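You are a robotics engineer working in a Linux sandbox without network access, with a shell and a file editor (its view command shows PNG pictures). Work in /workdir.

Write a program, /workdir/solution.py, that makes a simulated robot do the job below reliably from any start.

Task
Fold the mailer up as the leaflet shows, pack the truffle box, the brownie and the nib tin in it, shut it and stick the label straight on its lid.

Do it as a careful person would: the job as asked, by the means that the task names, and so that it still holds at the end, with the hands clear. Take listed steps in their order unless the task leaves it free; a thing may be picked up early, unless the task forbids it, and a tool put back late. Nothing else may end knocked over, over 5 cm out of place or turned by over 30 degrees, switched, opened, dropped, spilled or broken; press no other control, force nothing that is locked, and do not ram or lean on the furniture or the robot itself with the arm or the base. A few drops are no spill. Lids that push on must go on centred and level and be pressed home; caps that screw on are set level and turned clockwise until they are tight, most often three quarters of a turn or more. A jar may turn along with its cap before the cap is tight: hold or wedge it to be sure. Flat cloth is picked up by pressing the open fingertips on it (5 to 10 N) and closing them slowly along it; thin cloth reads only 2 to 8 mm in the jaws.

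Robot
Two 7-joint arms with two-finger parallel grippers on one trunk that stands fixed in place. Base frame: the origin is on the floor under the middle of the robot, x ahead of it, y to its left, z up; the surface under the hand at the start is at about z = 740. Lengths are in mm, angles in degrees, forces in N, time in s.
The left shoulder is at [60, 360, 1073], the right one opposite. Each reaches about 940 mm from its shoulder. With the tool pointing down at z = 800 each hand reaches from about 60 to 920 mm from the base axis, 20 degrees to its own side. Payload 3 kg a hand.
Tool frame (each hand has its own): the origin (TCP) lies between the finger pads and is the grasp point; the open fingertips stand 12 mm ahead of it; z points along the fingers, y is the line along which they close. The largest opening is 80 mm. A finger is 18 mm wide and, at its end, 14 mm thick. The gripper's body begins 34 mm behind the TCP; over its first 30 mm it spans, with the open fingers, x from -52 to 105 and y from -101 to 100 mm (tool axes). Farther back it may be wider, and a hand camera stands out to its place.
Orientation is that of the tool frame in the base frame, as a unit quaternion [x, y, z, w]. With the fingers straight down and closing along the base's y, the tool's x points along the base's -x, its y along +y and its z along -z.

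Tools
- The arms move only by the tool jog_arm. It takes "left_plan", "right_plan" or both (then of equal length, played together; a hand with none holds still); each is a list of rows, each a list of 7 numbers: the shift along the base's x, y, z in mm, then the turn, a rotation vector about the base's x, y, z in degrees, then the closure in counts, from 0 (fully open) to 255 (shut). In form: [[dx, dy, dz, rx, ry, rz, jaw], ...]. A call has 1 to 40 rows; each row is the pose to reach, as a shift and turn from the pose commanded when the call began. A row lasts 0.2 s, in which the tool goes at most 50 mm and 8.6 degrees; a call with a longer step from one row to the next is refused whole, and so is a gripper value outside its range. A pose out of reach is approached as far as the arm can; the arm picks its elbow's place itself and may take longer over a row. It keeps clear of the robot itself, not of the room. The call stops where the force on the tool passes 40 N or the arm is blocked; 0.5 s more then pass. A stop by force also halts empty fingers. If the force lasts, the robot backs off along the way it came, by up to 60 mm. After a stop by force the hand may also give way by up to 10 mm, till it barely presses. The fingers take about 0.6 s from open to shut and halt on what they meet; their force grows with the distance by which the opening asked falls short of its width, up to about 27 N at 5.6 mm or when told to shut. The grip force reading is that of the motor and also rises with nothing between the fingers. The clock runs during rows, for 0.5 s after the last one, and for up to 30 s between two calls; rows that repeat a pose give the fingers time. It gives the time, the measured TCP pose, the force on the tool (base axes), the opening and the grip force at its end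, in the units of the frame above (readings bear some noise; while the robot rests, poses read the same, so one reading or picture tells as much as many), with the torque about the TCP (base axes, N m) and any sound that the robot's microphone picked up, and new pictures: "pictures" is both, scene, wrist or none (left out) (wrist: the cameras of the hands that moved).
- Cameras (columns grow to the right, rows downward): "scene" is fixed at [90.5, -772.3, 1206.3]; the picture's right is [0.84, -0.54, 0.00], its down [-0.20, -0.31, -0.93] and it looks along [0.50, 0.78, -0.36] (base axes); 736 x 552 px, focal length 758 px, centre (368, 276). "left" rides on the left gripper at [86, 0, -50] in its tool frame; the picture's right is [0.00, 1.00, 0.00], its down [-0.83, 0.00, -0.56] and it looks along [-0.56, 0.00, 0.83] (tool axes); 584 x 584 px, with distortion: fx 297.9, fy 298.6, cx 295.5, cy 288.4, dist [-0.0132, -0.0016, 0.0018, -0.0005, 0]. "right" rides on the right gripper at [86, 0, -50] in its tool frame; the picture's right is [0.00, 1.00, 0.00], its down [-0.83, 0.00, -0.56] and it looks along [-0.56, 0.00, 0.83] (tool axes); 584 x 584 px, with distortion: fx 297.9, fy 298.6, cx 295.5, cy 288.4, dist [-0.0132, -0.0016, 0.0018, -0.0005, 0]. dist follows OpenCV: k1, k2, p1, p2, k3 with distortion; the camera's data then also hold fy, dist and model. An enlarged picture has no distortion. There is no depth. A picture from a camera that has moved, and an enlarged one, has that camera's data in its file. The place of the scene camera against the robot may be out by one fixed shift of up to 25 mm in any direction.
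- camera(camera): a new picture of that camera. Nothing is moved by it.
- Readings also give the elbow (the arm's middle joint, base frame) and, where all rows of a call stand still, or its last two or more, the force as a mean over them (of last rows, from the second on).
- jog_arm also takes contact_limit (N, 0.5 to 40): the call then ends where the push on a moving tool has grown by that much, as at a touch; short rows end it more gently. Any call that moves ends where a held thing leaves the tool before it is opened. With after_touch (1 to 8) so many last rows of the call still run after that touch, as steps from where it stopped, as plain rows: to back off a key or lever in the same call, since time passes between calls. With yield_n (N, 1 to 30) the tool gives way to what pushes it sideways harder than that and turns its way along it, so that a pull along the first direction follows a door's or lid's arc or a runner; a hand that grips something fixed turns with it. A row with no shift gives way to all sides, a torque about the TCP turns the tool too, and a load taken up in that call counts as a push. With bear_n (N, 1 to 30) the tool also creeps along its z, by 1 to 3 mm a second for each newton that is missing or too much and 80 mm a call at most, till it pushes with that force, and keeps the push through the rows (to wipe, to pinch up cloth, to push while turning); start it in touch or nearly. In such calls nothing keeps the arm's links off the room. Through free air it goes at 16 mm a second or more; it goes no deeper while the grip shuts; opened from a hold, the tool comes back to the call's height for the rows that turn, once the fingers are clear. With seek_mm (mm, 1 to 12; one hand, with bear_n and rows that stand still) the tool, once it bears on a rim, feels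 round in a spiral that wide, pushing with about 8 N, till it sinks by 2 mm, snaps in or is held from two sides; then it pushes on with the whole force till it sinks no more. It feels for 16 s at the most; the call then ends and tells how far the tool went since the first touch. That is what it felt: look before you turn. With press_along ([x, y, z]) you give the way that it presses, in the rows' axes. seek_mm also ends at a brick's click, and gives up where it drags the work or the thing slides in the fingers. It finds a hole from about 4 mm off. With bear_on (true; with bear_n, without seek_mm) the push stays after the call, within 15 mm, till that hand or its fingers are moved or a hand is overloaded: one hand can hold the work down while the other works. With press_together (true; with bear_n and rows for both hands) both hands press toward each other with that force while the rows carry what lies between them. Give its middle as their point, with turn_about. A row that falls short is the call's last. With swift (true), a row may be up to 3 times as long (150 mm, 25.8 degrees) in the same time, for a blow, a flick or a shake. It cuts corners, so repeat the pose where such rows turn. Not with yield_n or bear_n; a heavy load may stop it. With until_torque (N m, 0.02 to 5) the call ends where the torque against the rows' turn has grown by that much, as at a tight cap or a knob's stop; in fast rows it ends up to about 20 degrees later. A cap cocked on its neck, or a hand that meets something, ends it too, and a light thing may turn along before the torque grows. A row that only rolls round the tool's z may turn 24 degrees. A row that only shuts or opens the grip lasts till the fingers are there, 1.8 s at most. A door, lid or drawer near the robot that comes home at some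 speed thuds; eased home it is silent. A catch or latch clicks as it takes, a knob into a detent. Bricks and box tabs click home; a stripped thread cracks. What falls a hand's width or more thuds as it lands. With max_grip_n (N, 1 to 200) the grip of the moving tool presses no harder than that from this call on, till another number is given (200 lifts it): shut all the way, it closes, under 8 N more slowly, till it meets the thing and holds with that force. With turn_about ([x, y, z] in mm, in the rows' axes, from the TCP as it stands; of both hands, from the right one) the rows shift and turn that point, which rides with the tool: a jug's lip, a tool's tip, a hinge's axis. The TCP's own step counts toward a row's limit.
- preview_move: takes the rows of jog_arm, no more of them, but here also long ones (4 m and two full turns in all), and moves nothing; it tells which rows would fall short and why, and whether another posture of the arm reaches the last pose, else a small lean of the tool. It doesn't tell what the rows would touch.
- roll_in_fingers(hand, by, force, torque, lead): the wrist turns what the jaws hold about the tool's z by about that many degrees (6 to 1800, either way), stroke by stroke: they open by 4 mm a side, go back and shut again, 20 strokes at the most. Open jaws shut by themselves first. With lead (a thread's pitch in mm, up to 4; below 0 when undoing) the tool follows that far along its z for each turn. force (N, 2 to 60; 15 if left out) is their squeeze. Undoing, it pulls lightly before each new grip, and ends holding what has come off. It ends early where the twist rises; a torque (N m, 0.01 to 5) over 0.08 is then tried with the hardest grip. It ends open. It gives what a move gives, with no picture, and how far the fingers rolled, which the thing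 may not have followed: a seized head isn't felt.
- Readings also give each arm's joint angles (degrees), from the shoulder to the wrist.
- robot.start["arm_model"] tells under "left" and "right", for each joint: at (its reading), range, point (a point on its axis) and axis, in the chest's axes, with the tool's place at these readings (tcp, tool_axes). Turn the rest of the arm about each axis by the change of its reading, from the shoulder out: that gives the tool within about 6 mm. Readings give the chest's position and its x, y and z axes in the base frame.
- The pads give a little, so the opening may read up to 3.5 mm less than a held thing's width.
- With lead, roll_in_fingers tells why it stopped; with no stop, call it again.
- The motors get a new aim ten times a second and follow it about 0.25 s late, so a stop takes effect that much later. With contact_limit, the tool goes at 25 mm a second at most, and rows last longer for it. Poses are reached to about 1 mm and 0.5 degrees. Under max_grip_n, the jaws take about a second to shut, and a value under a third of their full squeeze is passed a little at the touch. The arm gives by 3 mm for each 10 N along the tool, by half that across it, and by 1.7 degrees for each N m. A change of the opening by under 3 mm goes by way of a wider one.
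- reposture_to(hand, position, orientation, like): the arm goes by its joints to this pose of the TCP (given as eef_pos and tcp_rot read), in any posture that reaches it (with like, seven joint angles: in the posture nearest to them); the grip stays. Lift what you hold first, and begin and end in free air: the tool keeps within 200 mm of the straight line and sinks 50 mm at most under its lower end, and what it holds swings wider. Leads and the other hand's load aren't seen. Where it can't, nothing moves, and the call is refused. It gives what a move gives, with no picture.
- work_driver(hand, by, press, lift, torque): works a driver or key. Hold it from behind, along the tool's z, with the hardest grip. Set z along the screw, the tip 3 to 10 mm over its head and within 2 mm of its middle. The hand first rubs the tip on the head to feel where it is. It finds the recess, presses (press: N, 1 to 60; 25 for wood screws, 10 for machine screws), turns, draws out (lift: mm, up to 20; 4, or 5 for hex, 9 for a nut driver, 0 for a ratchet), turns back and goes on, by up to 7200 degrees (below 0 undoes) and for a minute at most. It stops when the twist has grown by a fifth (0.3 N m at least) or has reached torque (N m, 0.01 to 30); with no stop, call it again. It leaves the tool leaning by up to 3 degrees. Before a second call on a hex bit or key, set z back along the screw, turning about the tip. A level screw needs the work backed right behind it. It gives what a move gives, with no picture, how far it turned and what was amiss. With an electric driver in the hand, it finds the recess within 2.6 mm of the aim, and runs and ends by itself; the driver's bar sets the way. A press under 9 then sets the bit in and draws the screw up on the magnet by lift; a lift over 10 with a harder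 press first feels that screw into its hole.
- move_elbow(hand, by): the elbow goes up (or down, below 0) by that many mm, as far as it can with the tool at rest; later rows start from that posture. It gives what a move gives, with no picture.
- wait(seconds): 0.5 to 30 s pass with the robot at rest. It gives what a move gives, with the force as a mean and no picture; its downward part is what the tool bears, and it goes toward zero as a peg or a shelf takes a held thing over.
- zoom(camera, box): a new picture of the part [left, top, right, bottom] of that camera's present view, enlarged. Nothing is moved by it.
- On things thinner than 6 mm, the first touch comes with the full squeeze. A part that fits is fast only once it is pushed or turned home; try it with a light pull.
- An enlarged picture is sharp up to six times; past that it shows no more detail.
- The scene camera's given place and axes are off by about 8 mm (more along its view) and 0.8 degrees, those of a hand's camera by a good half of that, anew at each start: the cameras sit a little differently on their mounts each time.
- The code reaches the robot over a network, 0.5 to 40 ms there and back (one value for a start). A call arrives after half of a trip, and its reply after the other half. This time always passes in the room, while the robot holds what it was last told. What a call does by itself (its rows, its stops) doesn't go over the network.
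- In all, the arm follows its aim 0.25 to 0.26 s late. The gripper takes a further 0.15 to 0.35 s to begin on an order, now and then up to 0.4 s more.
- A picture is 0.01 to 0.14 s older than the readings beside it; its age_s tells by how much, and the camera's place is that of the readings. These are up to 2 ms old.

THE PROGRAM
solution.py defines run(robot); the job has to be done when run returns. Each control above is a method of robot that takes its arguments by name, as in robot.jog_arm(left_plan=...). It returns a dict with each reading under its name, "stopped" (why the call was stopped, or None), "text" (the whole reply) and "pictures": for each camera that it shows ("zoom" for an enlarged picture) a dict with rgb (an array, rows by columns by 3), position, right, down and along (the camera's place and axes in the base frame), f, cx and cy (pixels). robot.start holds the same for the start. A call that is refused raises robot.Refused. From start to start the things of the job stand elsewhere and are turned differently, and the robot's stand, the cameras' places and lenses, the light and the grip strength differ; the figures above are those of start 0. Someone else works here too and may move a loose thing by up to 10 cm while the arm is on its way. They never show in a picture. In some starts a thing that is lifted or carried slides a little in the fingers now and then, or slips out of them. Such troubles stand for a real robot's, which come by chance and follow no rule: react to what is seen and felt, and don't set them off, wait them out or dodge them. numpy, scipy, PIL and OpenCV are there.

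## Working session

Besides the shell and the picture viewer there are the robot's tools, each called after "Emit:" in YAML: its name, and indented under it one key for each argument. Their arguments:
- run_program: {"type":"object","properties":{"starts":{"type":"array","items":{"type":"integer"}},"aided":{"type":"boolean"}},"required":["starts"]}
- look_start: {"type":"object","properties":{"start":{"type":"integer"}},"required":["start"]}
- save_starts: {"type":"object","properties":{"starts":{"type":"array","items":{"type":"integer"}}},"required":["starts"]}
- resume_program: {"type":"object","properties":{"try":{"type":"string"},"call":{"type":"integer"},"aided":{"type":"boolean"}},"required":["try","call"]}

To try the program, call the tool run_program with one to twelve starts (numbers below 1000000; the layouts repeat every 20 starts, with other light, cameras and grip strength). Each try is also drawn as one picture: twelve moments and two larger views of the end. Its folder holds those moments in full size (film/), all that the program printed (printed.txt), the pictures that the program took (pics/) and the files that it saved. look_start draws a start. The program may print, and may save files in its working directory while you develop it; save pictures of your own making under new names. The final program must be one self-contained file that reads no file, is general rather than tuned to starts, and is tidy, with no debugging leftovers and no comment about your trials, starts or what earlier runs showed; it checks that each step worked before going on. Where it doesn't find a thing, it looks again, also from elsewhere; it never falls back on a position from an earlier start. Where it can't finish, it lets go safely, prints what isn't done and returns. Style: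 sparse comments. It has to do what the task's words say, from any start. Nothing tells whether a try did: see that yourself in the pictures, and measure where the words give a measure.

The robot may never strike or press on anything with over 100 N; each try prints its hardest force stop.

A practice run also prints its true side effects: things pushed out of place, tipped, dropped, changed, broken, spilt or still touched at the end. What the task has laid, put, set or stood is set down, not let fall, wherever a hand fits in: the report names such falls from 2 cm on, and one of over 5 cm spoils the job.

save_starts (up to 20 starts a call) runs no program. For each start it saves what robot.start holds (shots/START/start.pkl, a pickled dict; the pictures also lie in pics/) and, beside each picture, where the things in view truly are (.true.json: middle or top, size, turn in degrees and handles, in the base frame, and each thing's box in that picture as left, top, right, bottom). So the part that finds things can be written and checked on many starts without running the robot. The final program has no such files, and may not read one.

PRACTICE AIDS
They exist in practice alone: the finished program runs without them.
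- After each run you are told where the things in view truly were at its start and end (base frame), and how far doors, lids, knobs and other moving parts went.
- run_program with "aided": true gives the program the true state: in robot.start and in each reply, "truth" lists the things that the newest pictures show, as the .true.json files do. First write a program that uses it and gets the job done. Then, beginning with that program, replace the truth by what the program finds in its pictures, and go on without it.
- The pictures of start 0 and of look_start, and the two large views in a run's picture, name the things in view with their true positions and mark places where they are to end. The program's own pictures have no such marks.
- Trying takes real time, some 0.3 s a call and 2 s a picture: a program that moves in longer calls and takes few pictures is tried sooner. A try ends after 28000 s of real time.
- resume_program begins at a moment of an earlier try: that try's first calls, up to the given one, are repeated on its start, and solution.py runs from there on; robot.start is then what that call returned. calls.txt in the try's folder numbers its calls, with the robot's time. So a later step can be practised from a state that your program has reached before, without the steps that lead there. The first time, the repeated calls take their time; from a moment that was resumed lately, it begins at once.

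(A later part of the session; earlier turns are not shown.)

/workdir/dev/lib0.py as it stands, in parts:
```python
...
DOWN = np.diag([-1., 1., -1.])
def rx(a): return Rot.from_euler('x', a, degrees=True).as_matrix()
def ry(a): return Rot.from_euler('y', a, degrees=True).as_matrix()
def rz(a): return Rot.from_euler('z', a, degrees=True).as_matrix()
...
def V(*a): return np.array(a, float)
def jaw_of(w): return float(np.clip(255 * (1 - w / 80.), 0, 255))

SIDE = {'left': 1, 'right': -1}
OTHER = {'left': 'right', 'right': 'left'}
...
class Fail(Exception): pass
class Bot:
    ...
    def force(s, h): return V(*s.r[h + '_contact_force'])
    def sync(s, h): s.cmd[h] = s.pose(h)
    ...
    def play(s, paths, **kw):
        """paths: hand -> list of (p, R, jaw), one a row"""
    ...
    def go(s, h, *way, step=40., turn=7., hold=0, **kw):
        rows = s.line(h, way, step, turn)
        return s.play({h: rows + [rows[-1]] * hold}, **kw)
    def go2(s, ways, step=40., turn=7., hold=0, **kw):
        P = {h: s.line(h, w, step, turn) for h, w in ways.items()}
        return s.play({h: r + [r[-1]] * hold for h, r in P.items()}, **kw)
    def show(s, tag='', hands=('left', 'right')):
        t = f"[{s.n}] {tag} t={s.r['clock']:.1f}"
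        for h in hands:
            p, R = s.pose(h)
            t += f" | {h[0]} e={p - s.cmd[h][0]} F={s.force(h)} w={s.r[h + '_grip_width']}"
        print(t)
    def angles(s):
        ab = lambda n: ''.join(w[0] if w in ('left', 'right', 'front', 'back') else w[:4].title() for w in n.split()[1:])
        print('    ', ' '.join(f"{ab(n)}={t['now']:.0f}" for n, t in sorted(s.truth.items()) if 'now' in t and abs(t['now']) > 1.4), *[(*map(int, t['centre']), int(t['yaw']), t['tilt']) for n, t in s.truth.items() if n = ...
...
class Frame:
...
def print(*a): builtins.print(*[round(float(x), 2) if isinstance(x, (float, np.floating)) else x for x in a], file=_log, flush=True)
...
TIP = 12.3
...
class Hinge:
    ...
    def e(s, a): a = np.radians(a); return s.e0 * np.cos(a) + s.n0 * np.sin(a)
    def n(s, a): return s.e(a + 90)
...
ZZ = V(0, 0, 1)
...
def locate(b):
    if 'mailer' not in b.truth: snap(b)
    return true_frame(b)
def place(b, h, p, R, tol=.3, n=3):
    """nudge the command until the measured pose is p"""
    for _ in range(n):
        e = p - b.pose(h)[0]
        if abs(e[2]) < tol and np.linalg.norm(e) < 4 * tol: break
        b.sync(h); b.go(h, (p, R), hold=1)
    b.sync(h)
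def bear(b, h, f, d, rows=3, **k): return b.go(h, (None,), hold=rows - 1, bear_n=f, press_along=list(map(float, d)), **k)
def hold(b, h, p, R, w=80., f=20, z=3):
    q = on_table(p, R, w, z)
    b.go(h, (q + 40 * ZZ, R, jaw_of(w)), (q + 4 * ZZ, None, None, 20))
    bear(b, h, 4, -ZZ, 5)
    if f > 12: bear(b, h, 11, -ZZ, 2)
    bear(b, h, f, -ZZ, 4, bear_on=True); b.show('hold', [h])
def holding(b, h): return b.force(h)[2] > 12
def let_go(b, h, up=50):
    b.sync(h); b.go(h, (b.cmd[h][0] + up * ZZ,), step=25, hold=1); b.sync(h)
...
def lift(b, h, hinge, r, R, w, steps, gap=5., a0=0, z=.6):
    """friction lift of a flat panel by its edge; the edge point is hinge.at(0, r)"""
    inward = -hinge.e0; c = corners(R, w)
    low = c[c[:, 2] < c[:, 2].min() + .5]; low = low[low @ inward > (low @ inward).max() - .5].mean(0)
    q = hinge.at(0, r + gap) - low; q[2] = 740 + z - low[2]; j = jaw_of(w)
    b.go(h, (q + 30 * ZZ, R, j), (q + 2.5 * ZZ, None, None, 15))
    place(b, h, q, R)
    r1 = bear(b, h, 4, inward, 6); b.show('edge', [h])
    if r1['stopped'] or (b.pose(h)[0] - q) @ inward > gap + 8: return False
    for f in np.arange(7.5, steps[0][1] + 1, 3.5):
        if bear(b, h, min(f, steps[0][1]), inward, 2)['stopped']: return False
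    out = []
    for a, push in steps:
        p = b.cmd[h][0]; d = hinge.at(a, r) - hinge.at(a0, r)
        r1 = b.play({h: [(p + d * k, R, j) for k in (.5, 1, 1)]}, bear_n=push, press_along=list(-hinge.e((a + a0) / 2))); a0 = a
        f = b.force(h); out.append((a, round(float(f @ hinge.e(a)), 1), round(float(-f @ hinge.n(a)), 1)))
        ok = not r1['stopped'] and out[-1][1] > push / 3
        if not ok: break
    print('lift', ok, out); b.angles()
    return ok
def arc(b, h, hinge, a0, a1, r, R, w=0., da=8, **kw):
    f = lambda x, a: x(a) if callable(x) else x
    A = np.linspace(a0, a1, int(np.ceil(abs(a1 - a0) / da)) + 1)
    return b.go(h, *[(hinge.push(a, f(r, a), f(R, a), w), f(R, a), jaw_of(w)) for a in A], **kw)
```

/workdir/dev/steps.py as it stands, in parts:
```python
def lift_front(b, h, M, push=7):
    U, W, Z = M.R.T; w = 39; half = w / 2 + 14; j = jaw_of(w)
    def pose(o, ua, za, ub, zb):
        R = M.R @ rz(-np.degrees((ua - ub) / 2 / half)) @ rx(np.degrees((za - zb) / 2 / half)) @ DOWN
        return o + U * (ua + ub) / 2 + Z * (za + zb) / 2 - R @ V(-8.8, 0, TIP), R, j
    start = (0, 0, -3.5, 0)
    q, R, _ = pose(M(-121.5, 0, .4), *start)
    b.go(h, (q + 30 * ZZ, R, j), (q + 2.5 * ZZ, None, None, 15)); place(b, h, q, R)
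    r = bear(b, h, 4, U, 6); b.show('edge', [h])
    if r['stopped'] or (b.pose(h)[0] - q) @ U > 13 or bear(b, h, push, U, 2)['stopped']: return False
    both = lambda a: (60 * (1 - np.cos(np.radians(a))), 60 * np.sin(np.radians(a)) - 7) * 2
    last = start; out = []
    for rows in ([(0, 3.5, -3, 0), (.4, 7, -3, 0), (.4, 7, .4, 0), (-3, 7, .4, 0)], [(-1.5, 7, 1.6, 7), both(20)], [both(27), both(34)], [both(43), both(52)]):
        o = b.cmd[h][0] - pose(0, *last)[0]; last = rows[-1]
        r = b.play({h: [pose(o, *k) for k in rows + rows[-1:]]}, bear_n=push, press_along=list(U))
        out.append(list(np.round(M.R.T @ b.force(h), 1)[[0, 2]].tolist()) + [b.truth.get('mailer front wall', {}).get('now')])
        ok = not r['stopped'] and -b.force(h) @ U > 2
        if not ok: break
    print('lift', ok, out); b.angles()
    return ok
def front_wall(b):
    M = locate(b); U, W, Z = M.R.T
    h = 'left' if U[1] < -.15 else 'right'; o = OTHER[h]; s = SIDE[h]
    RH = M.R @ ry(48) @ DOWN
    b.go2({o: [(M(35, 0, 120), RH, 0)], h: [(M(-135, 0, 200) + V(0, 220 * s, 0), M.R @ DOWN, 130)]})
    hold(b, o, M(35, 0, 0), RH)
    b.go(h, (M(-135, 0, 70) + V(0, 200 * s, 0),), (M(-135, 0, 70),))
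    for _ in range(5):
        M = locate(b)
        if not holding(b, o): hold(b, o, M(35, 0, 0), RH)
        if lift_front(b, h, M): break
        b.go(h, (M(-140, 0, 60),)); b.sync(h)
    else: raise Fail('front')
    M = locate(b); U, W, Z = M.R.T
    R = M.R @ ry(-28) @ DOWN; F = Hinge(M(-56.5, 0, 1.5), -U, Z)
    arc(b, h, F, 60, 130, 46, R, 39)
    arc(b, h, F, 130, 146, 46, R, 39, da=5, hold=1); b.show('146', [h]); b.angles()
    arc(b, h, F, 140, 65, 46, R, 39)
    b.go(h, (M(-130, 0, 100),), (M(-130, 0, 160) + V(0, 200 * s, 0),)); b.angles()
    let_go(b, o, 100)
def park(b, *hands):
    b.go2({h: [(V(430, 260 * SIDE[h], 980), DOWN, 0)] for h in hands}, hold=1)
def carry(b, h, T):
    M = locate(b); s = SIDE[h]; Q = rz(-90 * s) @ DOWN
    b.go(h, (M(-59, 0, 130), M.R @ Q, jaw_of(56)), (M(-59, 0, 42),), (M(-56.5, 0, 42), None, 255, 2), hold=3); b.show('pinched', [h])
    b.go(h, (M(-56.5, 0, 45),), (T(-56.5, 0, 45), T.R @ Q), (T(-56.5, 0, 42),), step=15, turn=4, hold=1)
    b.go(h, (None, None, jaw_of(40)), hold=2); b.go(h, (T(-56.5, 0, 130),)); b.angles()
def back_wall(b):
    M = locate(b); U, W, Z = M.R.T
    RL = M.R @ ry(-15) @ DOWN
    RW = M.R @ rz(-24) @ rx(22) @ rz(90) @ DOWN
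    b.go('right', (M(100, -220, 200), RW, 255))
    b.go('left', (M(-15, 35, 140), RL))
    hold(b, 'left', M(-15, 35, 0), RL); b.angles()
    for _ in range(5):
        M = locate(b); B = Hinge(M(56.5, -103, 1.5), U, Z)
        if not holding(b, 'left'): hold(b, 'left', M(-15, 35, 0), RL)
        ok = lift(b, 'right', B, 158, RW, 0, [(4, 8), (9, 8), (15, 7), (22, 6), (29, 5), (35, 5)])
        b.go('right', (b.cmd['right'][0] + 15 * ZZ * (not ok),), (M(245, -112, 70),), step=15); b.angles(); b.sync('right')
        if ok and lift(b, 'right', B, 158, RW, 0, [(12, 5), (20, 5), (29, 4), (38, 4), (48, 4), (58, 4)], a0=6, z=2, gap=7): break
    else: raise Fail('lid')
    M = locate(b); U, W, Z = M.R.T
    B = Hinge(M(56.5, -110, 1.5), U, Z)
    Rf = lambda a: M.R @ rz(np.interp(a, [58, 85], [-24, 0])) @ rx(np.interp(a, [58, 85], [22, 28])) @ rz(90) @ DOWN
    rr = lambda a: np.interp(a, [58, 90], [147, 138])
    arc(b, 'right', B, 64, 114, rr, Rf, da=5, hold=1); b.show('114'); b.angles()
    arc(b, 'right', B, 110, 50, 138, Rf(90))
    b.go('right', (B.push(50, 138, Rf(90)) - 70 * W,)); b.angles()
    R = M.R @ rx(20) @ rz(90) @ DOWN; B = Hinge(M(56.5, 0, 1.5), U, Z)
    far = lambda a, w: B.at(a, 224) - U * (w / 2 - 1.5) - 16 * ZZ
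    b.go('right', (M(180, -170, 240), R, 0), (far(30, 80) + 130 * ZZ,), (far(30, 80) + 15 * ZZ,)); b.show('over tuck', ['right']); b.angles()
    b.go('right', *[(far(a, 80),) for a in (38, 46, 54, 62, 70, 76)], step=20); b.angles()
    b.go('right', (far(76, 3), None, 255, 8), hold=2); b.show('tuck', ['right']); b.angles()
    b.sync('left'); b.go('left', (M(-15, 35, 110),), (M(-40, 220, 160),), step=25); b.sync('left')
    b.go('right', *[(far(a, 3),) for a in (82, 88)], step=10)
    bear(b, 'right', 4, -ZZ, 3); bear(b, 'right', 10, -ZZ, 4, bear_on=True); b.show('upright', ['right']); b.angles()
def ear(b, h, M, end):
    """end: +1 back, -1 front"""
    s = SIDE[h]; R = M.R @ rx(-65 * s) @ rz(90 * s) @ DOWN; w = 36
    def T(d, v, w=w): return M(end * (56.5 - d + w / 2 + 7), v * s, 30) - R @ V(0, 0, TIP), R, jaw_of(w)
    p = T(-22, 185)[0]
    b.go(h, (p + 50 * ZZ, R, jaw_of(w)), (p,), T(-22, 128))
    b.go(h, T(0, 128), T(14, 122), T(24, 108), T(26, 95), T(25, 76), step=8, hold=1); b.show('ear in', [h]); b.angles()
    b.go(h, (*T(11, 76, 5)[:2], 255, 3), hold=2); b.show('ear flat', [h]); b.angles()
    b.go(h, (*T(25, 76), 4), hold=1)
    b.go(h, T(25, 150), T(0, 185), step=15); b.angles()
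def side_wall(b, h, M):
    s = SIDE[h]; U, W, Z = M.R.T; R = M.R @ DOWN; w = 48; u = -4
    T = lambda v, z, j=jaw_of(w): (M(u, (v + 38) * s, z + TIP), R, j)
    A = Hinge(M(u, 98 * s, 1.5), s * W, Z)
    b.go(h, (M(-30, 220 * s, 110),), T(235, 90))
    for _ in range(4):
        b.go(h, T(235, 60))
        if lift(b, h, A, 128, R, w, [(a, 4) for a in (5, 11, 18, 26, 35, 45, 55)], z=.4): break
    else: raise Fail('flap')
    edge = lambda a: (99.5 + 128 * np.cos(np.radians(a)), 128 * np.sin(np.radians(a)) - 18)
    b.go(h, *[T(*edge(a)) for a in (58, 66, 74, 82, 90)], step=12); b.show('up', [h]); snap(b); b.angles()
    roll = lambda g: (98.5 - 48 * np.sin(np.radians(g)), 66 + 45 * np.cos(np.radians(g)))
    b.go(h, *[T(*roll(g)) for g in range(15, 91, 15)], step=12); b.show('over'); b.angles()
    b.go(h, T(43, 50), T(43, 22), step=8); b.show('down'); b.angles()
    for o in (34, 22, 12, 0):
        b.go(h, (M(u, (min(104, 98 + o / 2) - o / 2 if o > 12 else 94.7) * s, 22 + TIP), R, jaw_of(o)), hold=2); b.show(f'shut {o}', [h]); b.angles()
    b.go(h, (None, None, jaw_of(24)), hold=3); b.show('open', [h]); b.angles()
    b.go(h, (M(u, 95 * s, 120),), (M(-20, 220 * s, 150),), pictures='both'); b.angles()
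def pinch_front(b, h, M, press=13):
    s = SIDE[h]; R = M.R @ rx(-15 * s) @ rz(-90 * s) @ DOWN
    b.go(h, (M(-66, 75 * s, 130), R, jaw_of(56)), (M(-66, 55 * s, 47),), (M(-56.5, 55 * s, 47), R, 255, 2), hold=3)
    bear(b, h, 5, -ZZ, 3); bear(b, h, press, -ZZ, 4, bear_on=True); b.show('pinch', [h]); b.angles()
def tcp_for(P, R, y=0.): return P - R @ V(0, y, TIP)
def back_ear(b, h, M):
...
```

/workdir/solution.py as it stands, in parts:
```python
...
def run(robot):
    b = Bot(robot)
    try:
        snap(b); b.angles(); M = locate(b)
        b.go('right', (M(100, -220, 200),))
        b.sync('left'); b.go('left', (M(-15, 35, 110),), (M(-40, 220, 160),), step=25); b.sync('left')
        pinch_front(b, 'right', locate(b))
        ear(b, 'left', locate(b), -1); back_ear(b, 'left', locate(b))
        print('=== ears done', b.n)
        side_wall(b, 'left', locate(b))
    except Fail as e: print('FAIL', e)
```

```bash
cd /workdir/dev; python3 - <<'E'
s=open('lib0.py').read()
s=s.replace('''        f = b.force(h); out.append((a, round(float(f @ hinge.e(a)), 1), round(float(-f @ hinge.n(a)), 1)))
        ok = not r1['stopped'] and out[-1][1] > push / 3
''','''        f = b.force(h); creep = float((p + d - b.pose(h)[0]) @ hinge.e(a)); out.append((a, round(float(f @ hinge.e(a)), 1), round(creep, 1)))
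        ok = not r1['stopped'] and (out[-1][1] > push / 2 or creep < 7)
''')
s=s.replace('''    r1 = bear(b, h, 4, inward, 6); b.show('edge', [h])''','''    r1 = bear(b, h, min(4, steps[0][1]), inward, 6)''')
open('lib0.py','w').write(s)
s=open('steps.py').read()
a=s.index('def lift_front'); e=s.index('def park')
s=s[:a]+'''def lift_front(b, h, M, push=7):
    U, W, Z = M.R.T; w = 39; half = w / 2 + 14; j = jaw_of(w)
    def pose(o, ua, za, ub, zb, lean=0):
        R = M.R @ rz(-np.degrees((ua - ub) / 2 / half)) @ rx(np.degrees((za - zb) / 2 / half)) @ ry(-lean) @ DOWN
        return o + U * (ua + ub) / 2 + Z * (za + zb) / 2 - R @ V(-8.8, 0, TIP), R, j
    start = (0, 0, -3.5, 0)
    q, R, _ = pose(M(-121.5, 0, .4), *start)
    b.go(h, (q + 30 * ZZ, R, j), (q + 2.5 * ZZ, None, None, 15)); place(b, h, q, R)
    r = bear(b, h, 4, U, 6)
    if r['stopped'] or (b.pose(h)[0] - q) @ U > 13 or bear(b, h, push, U, 2)['stopped']: return False
    both = lambda a, lean: (60 * (1 - np.cos(np.radians(a))) + 7 * np.sin(np.radians(lean)), 60 * np.sin(np.radians(a)) - 7) * 2 + (lean,)
    last = start; out = []
    for rows in ([(0, 3.5, -3, 0), (.4, 7, -3, 0), (.4, 7, .4, 0), (-3, 7, .4, 0)], [(-1.5, 7, 1.6, 7), both(20, 6)], [both(26, 13), both(32, 20)], [both(40, 24), both(48, 28)]):
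        o = b.cmd[h][0] - pose(0, *last)[0]; last = rows[-1]
        r = b.play({h: [pose(o, *k) for k in rows + rows[-1:]]}, bear_n=push, press_along=list(U))
        out.append(list(np.round(M.R.T @ b.force(h), 1)[[0, 2]].tolist()) + [b.truth.get('mailer front wall', {}).get('now')])
        ok = not r['stopped'] and -b.force(h) @ U > 1.5
        if not ok: break
    print('lift', ok, out); b.angles()
    return ok
def front_wall(b):
    M = locate(b); U, W, Z = M.R.T
    h = 'left' if U[1] < -.15 else 'right'; o = OTHER[h]; s = SIDE[h]
    RH = M.R @ rz(180) @ DOWN
    b.go2({o: [(M(15, 0, 120), RH, 0)], h: [(M(-150, 0, 200) + V(0, 220 * s, 0), M.R @ DOWN, 130)]})
    hold(b, o, M(15, 0, 0), RH, f=24)
    b.go(h, (M(-150, 0, 70) + V(0, 200 * s, 0),), (M(-140, 0, 70),))
    for _ in range(5):
        M = locate(b)
        if not holding(b, o): hold(b, o, M(15, 0, 0), RH, f=24)
        if lift_front(b, h, M): break
        b.go(h, (M(-140, 0, 60),)); b.sync(h)
    else: raise Fail('front')
    R = M.R @ ry(-28) @ DOWN; F = Hinge(M(-56.5, 0, 1.5), -U, Z)
    arc(b, h, F, 55, 62, 46, R, 39); b.angles()
    b.go(h, (M(-140, 0, 22),), step=20); b.angles()
    let_go(b, o, 60)
    RH = M.R @ ry(48) @ DOWN
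    b.go(o, (M(45, 0, 110), M.R @ rz(90 * s) @ DOWN), (M(45, 0, 90), RH)); M = locate(b); U, W, Z = M.R.T
    hold(b, o, M(35, 0, 0), RH); F = Hinge(M(-56.5, 0, 1.5), -U, Z)
    b.go(h, (M(-118, 0, 21),), (M(-105, 0, 28),), step=8)
    arc(b, h, F, 55, 130, 46, R, 39)
    arc(b, h, F, 130, 148, 46, R, 39, da=4, hold=2); b.show('148', [h]); b.angles()
    arc(b, h, F, 140, 65, 46, R, 39)
    b.go(h, (M(-130, 0, 100),), (M(-130, 0, 160) + V(0, 200 * s, 0),)); b.angles()
    let_go(b, o, 100)
'''+s[e:]
a=s.index('    R = M.R @ rx(20) @ rz(90) @ DOWN; B = Hinge'); e=s.index('def ear(')
s=s[:a]+'''    b.go('right', (M(100, -220, 200),))
    b.sync('left'); b.go('left', (M(-15, 35, 110),), (M(-40, 220, 160),), step=25); b.sync('left')
'''+s[e:]
s=s.replace('''        b.go(h, T(235, 60))
        if lift(b, h, A, 128, R, w, [(a, 4) for a in (5, 11, 18, 26, 35, 45, 55)], z=.4): break
''','''        b.go(h, T(235, 60))
        lift(b, h, A, 128, R, w, [(a, 3) for a in (6, 14, 24, 36)], z=.4)
        b.go(h, T(240, 50), step=15); b.angles(); b.sync(h)
        if lift(b, h, A, 128, R, w, [(a, 2.5) for a in (20, 32, 44, 56)], a0=10, z=3, gap=3): break
''')
s=s.replace("for a in (58, 66, 74, 82, 90)], step=12)","for a in (64, 73, 82, 90)], step=12)")
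s=s.replace("bear(b, h, 5, -ZZ, 3); bear(b, h, press","\n    if b.r[h + '_grip_width'] < 1: raise Fail('no wall')\n    bear(b, h, 5, -ZZ, 3); bear(b, h, press")
open('steps.py','w').write(s)
E
cat > e6.py <<'E'
def run(robot):
    b = Bot(robot)
    try:
        front_wall(b); park(b, 'left', 'right')
        print('=== front done', b.n)
        M = locate(b); carry(b, 'right', Frame((M(50, 0, 0)[0] - 50, M.c[1]), 0))
        back_wall(b)
        print('=== walls done', b.n)
        pinch_front(b, 'right', locate(b))
        ear(b, 'left', locate(b), -1); back_ear(b, 'left', locate(b))
        print('=== ears done', b.n)
        side_wall(b, 'left', locate(b))
    except Fail as e: print('FAIL', e)
E
cat lib0.py steps.py e6.py > ../solution.py; python3 -m py_compile ../solution.py
```

```text
(no output)
```

Emit:
run_program:
  starts: [19,15,3]
  aided: true

```text
start 19: the program ran to its end; ended at 14 s after 6 calls; force stops 0; side effects: post box is still touched; picture: runs/031_start19/film.png
truly, at the start (base frame, mm): mailer middle [503.0, 12.0, 741.0], turned -96.0 degrees; truffle box middle [825.0, 437.0, 770.0], turned -135.0 degrees; mailer inside top [507.0, 11.0, 743.0], turned -96.0 degrees; brownie middle [765.0, 377.0, 761.0], turned -132.0 degrees; nib tin middle [706.0, 319.0, 763.0], turned -45.0 degrees; label middle [711.0, -360.0, 815.0], turned -76.0 degrees; mailer right outer wall middle [489.0, -116.0, 741.0], turned to -0.0 degrees (shut 90.0, open 0.0); mailer right wall top middle [485.0, -150.0, 741.0], turned to 0.0 degrees (shut 90.0, open 0.0); mailer right front ear middle [405.0, -98.0, 741.0], turned to -0.0 degrees (shut 90.0, open 0.0); mailer right back ear middle [575.0, -117.0, 741.0], turned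 to 0.0 degrees (shut 90.0, open 0.0); mailer right inner wall middle [481.0, -183.0, 741.0], turned to 0.0 degrees (shut 90.0, open 0.0); mailer front wall middle [417.0, 21.0, 741.0], turned to 0.0 degrees (shut 90.0, open 0.0); mailer back wall middle [590.0, 2.0, 741.0], turned to -0.0 degrees (shut 90.0, open 0.0); mailer left inner wall middle [524.0, 207.0, 741.0], turned to 0.0 degrees (shut 90.0, open 0.0); mailer left wall top middle [521.0, 174.0, 741.0], turned to 0.0 degrees (shut 90.0, open 0.0); mailer right lid wing middle [663.0, -116.0, 741.0], turned to 0.0 degrees (shut 90.0, open 0.0)
truly, at the end (base frame, mm): mailer middle [503.0, 12.0, 741.0], turned -96.0 degrees; truffle box middle [825.0, 437.0, 770.0], turned -135.0 degrees; mailer inside top [507.0, 11.0, 743.0], turned -96.0 degrees; brownie middle [765.0, 377.0, 761.0], turned -132.0 degrees; nib tin middle [706.0, 319.0, 763.0], turned -45.0 degrees; label middle [711.0, -360.0, 815.0], turned -76.0 degrees; mailer back wall middle [590.0, 2.0, 741.0], turned to 0.0 degrees (shut 90.0, open 0.0); mailer right front ear middle [405.0, -98.0, 742.0], turned to 0.0 degrees (shut 90.0, open 0.0); mailer front wall middle [417.0, 21.0, 742.0], turned to 0.0 degrees (shut 90.0, open 0.0); mailer right outer wall middle [489.0, -116.0, 741.0], turned to 0.0 degrees (shut 90.0, open 0.0); mailer left outer wall middle [517.0, 140.0, 741.0], turned to 0.0 degrees (shut 90.0, open 0.0); mailer right back ear middle [575.0, -117.0, 741.0], turned to 0.0 degrees (shut 90.0, open 0.0); mailer left back ear middle [601.0, 122.0, 741.0], turned to 0.0 degrees (shut 90.0, open 0.0); mailer right wall top middle [485.0, -150.0, 742.0], turned to -0.0 degrees (shut 90.0, open 0.0); mailer lid middle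 [674.0, -7.0, 742.0], turned to -0.0 degrees (shut 90.0, open 0.0); mailer left front ear middle [431.0, 140.0, 742.0], turned to 0.0 degrees (shut 90.0, open 0.0)
truly, parts that move: mailer right outer wall turns from 90 (shut) to 0 (open) degrees: -0 at the start, -0 to -0 on the way, 0 at the end; mailer right wall top turns from 90 (shut) to 0 (open) degrees: 0 at the start, 0 to 0 on the way, -0 at the end; mailer right front ear turns from 90 (shut) to 0 (open) degrees: -0 at the start, -0 to -0 on the way, 0 at the end; mailer right back ear turns from 90 (shut) to 0 (open) degrees: 0 at the start, 0 to 0 on the way, 0 at the end; mailer right inner wall turns from 90 (shut) to 0 (open) degrees: 0 at the start, 0 to 0 on the way, 0 at the end; mailer front wall turns from 90 (shut) to 0 (open) degrees: 0 at the start, 0 to 0 on the way, 0 at the end; mailer back wall turns from 90 (shut) to 0 (open) degrees: -0 at the start, -0 to -0 on the way, 0 at the end; mailer left inner wall turns from 90 (shut) to 0 (open) degrees: 0 at the start, 0 to 0 on the way, 0 at the end

start 15: the program ran to its end; ended at 14 s after 6 calls; force stops 0; side effects: post box is still touched; picture: runs/031_start15/film.png
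truly, at the start (base frame, mm): mailer middle [459.0, 24.0, 741.0], turned -83.0 degrees; truffle box middle [510.0, 375.0, 770.0], turned -30.0 degrees; mailer inside top [463.0, 25.0, 743.0], turned -83.0 degrees; brownie middle [584.0, 333.0, 761.0], turned -27.0 degrees; nib tin middle [656.0, 293.0, 763.0], turned 60.0 degrees; label middle [556.0, -289.0, 815.0], turned -116.0 degrees; small beech board middle [584.0, 333.0, 746.0], turned 60.0 degrees; mailer right lid wing middle [644.0, -62.0, 741.0], turned to 0.0 degrees (shut 90.0, open 0.0); mailer right back ear middle [559.0, -84.0, 741.0], turned to 0.0 degrees (shut 90.0, open 0.0); label feeder middle [595.0, -308.0, 777.0], turned -116.0 degrees; mailer right wall top middle [479.0, -137.0, 741.0], turned to 0.0 degrees (shut 90.0, open 0.0); mailer right inner wall middle [484.0, -170.0, 741.0], turned to 0.0 degrees (shut 90.0, open 0.0); mailer right outer wall middle [475.0, -104.0, 741.0], turned to -0.0 degrees (shut 90.0, open 0.0); mailer left inner wall middle [434.0, 219.0, 741.0], turned to 0.0 degrees (shut 90.0, open 0.0); mailer lid middle [630.0, 46.0, 741.0], turned to -0.0 degrees (shut 90.0, open 0.0); mailer back wall middle [545.0, 35.0, 741.0], turned to -0.0 degrees (shut 90.0, open 0.0)
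truly, at the end (base frame, mm): mailer middle [460.0, 23.0, 741.0], turned -83.0 degrees; truffle box middle [510.0, 375.0, 770.0], turned -30.0 degrees; mailer inside top [464.0, 24.0, 743.0], turned -83.0 degrees; brownie middle [584.0, 333.0, 761.0], turned -27.0 degrees; nib tin middle [656.0, 293.0, 763.0], turned 60.0 degrees; label middle [556.0, -289.0, 815.0], turned -116.0 degrees; mailer back wall middle [546.0, 34.0, 741.0], turned to 0.0 degrees (shut 90.0, open 0.0); mailer front wall middle [374.0, 13.0, 742.0], turned to 0.1 degrees (shut 90.0, open 0.0); mailer right front ear middle [390.0, -106.0, 742.0], turned to 0.0 degrees (shut 90.0, open 0.0); mailer right outer wall middle [476.0, -105.0, 742.0], turned to 0.4 degrees (shut 90.0, open 0.0); mailer left outer wall middle [444.0, 151.0, 742.0], turned to 0.0 degrees (shut 90.0, open 0.0); mailer right back ear middle [560.0, -85.0, 742.0], turned to 0.0 degrees (shut 90.0, open 0.0); mailer left back ear middle [530.0, 153.0, 742.0], turned to 0.0 degrees (shut 90.0, open 0.0); mailer lid middle [631.0, 45.0, 742.0], turned to -0.0 degrees (shut 90.0, open 0.0); mailer left front ear middle [360.0, 132.0, 742.0], turned to 0.0 degrees (shut 90.0, open 0.0); mailer right wall top middle [480.0, -138.0, 742.0], turned to -0.0 degrees (shut 90.0, open 0.0)
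truly, parts that move: mailer right lid wing turns from 90 (shut) to 0 (open) degrees: 0 at the start, 0 to 0 on the way, 0 at the end; mailer right back ear turns from 90 (shut) to 0 (open) degrees: 0 at the start, 0 to 0 on the way, 0 at the end; mailer right wall top turns from 90 (shut) to 0 (open) degrees: 0 at the start, 0 to 0 on the way, -0 at the end; mailer right inner wall turns from 90 (shut) to 0 (open) degrees: 0 at the start, 0 to 0 on the way, 0 at the end; mailer right outer wall turns from 90 (shut) to 0 (open) degrees: -0 at the start, -0 to 0.4 on the way, 0.4 at the end; mailer left inner wall turns from 90 (shut) to 0 (open) degrees: 0 at the start, 0 to 0 on the way, 0 at the end; mailer lid turns from 90 (shut) to 0 (open) degrees: -0 at the start, -0 to -0 on the way, -0 at the end; mailer back wall turns from 90 (shut) to 0 (open) degrees: -0 at the start, -0 to -0 on the way, 0 at the end

start 3: the program ran to its end; ended at 16 s after 7 calls; force stops 0; side effects: post box is still touched; picture: runs/031_start3/film.png
truly, at the start (base frame, mm): mailer middle [468.0, -3.0, 741.0], turned -111.0 degrees; truffle box middle [679.0, 227.0, 770.0], turned 128.0 degrees; mailer inside top [472.0, -4.0, 743.0], turned -111.0 degrees; brownie middle [627.0, 294.0, 761.0], turned 131.0 degrees; nib tin middle [576.0, 358.0, 763.0], turned -142.0 degrees; label middle [606.0, -348.0, 815.0], turned -108.0 degrees; mailer right lid wing middle [592.0, -166.0, 741.0], turned to 0.0 degrees (shut 90.0, open 0.0); mailer right back ear middle [506.0, -145.0, 741.0], turned to 0.0 degrees (shut 90.0, open 0.0); small beech board middle [627.0, 294.0, 746.0], turned -142.0 degrees; label feeder middle [647.0, -361.0, 777.0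], turned -108.0 degrees; mailer right wall top middle [411.0, -155.0, 741.0], turned to 0.0 degrees (shut 90.0, open 0.0); mailer right outer wall middle [423.0, -123.0, 741.0], turned to -0.0 degrees (shut 90.0, open 0.0); mailer right inner wall middle [399.0, -186.0, 741.0], turned to 0.0 degrees (shut 90.0, open 0.0); mailer lid middle [630.0, -64.0, 741.0], turned to -0.0 degrees (shut 90.0, open 0.0); mailer back wall middle [550.0, -33.0, 741.0], turned to -0.0 degrees (shut 90.0, open 0.0); mailer left inner wall middle [538.0, 181.0, 741.0], turned to 0.0 degrees (shut 90.0, open 0.0)
truly, at the end (base frame, mm): mailer middle [469.0, -2.0, 741.0], turned -111.0 degrees; truffle box middle [679.0, 227.0, 770.0], turned 128.0 degrees; mailer inside top [472.0, -4.0, 743.0], turned -111.0 degrees; brownie middle [627.0, 294.0, 761.0], turned 131.0 degrees; nib tin middle [576.0, 358.0, 763.0], turned -142.0 degrees; label middle [606.0, -348.0, 815.0], turned -108.0 degrees; mailer back wall middle [550.0, -33.0, 741.0], turned to 0.0 degrees (shut 90.0, open 0.0); mailer front wall middle [388.0, 28.0, 741.0], turned to 0.0 degrees (shut 90.0, open 0.0); mailer right outer wall middle [423.0, -123.0, 741.0], turned to 0.0 degrees (shut 90.0, open 0.0); mailer left outer wall middle [514.0, 118.0, 741.0], turned to 0.0 degrees (shut 90.0, open 0.0); mailer right back ear middle [506.0, -145.0, 741.0], turned to 0.0 degrees (shut 90.0, open 0.0); mailer left front ear middle [431.0, 140.0, 742.0], turned to 0.0 degrees (shut 90.0, open 0.0); mailer left back ear middle [591.0, 80.0, 741.0], turned to 0.0 degrees (shut 90.0, open 0.0); mailer right front ear middle [346.0, -84.0, 742.0], turned to 0.0 degrees (shut 90.0, open 0.0); mailer lid middle [630.0,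 -63.0, 742.0], turned to -0.0 degrees (shut 90.0, open 0.0); mailer right wall top middle [411.0, -155.0, 742.0], turned to -0.0 degrees (shut 90.0, open 0.0)
truly, parts that move: mailer right lid wing turns from 90 (shut) to 0 (open) degrees: 0 at the start, 0 to 0 on the way, 0 at the end; mailer right back ear turns from 90 (shut) to 0 (open) degrees: 0 at the start, 0 to 0 on the way, 0 at the end; mailer right wall top turns from 90 (shut) to 0 (open) degrees: 0 at the start, 0 to 0 on the way, -0 at the end; mailer right outer wall turns from 90 (shut) to 0 (open) degrees: -0 at the start, -0 to -0 on the way, 0 at the end; mailer right inner wall turns from 90 (shut) to 0 (open) degrees: 0 at the start, 0 to 0 on the way, 0 at the end; mailer lid turns from 90 (shut) to 0 (open) degrees: -0 at the start, -0 to -0 on the way, -0 at the end; mailer back wall turns from 90 (shut) to 0 (open) degrees: -0 at the start, -0 to -0 on the way, 0 at the end; mailer left inner wall turns from 90 (shut) to 0 (open) degrees: 0 at the start, 0 to 0 on the way, 0 at the end
```

```bash
cd /workdir; ./L 1 200; for n in 2 3; do ./L $n 200 | grep -E "^lift|!!|runs|===|FAIL|~~"; ./L $n 200 | tail -2; done
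```

```text
/workdir/runs/031_start19
[5] hold t=11.9 | l e=[0. 0. 0.] F=[-5.6  5.1 22.7] w=79.7
  !![6] short right [363.8  26.6 810. ] [  -7.1 -126.     0.8] [-0.2 -0.1  0.2] [-0.3  0.4  1.2] [34.2, 9.9, 6.0, 156.2, -5.0, 14.0, 50.9]
FAIL short
/workdir/runs/031_start15
  !![6] short right [320.    6.9 810. ] [ -5.3 -66.7   0.5] [-0.2  0.1 -0. ] [ 1.1 -0.1  0. ] [3.0, 13.8, 39.8, 154.9, -31.8, 17.0, 65.5]
FAIL short
  !![6] short right [320.    6.9 810. ] [ -5.3 -66.7   0.5] [-0.2  0.1 -0. ] [ 1.1 -0.1  0. ] [3.0, 13.8, 39.8, 154.9, -31.8, 17.0, 65.5]
FAIL short
/workdir/runs/031_start3
  !![6] short left [337.3  47.2 810. ] [-1.4 15.2 -0.4] [ 0.2 -0.2  0. ] [-0.1 -0.8 -0.5] [-79.0, -17.9, 134.2, 151.9, 39.7, 19.8, -2.3]
  !![7] short left [345.9  45.7 755.2] [-9.9 17.  54.4] [ 0.2 -0.2  3. ] [ 0.2 -0.4  0.1] [-79.0, -17.8, 134.3, 152.0, 39.8, 19.8, -2.4]
FAIL short
  !![7] short left [345.9  45.7 755.2] [-9.9 17.  54.4] [ 0.2 -0.2  3. ] [ 0.2 -0.4  0.1] [-79.0, -17.8, 134.3, 152.0, 39.8, 19.8, -2.4]
FAIL short
```

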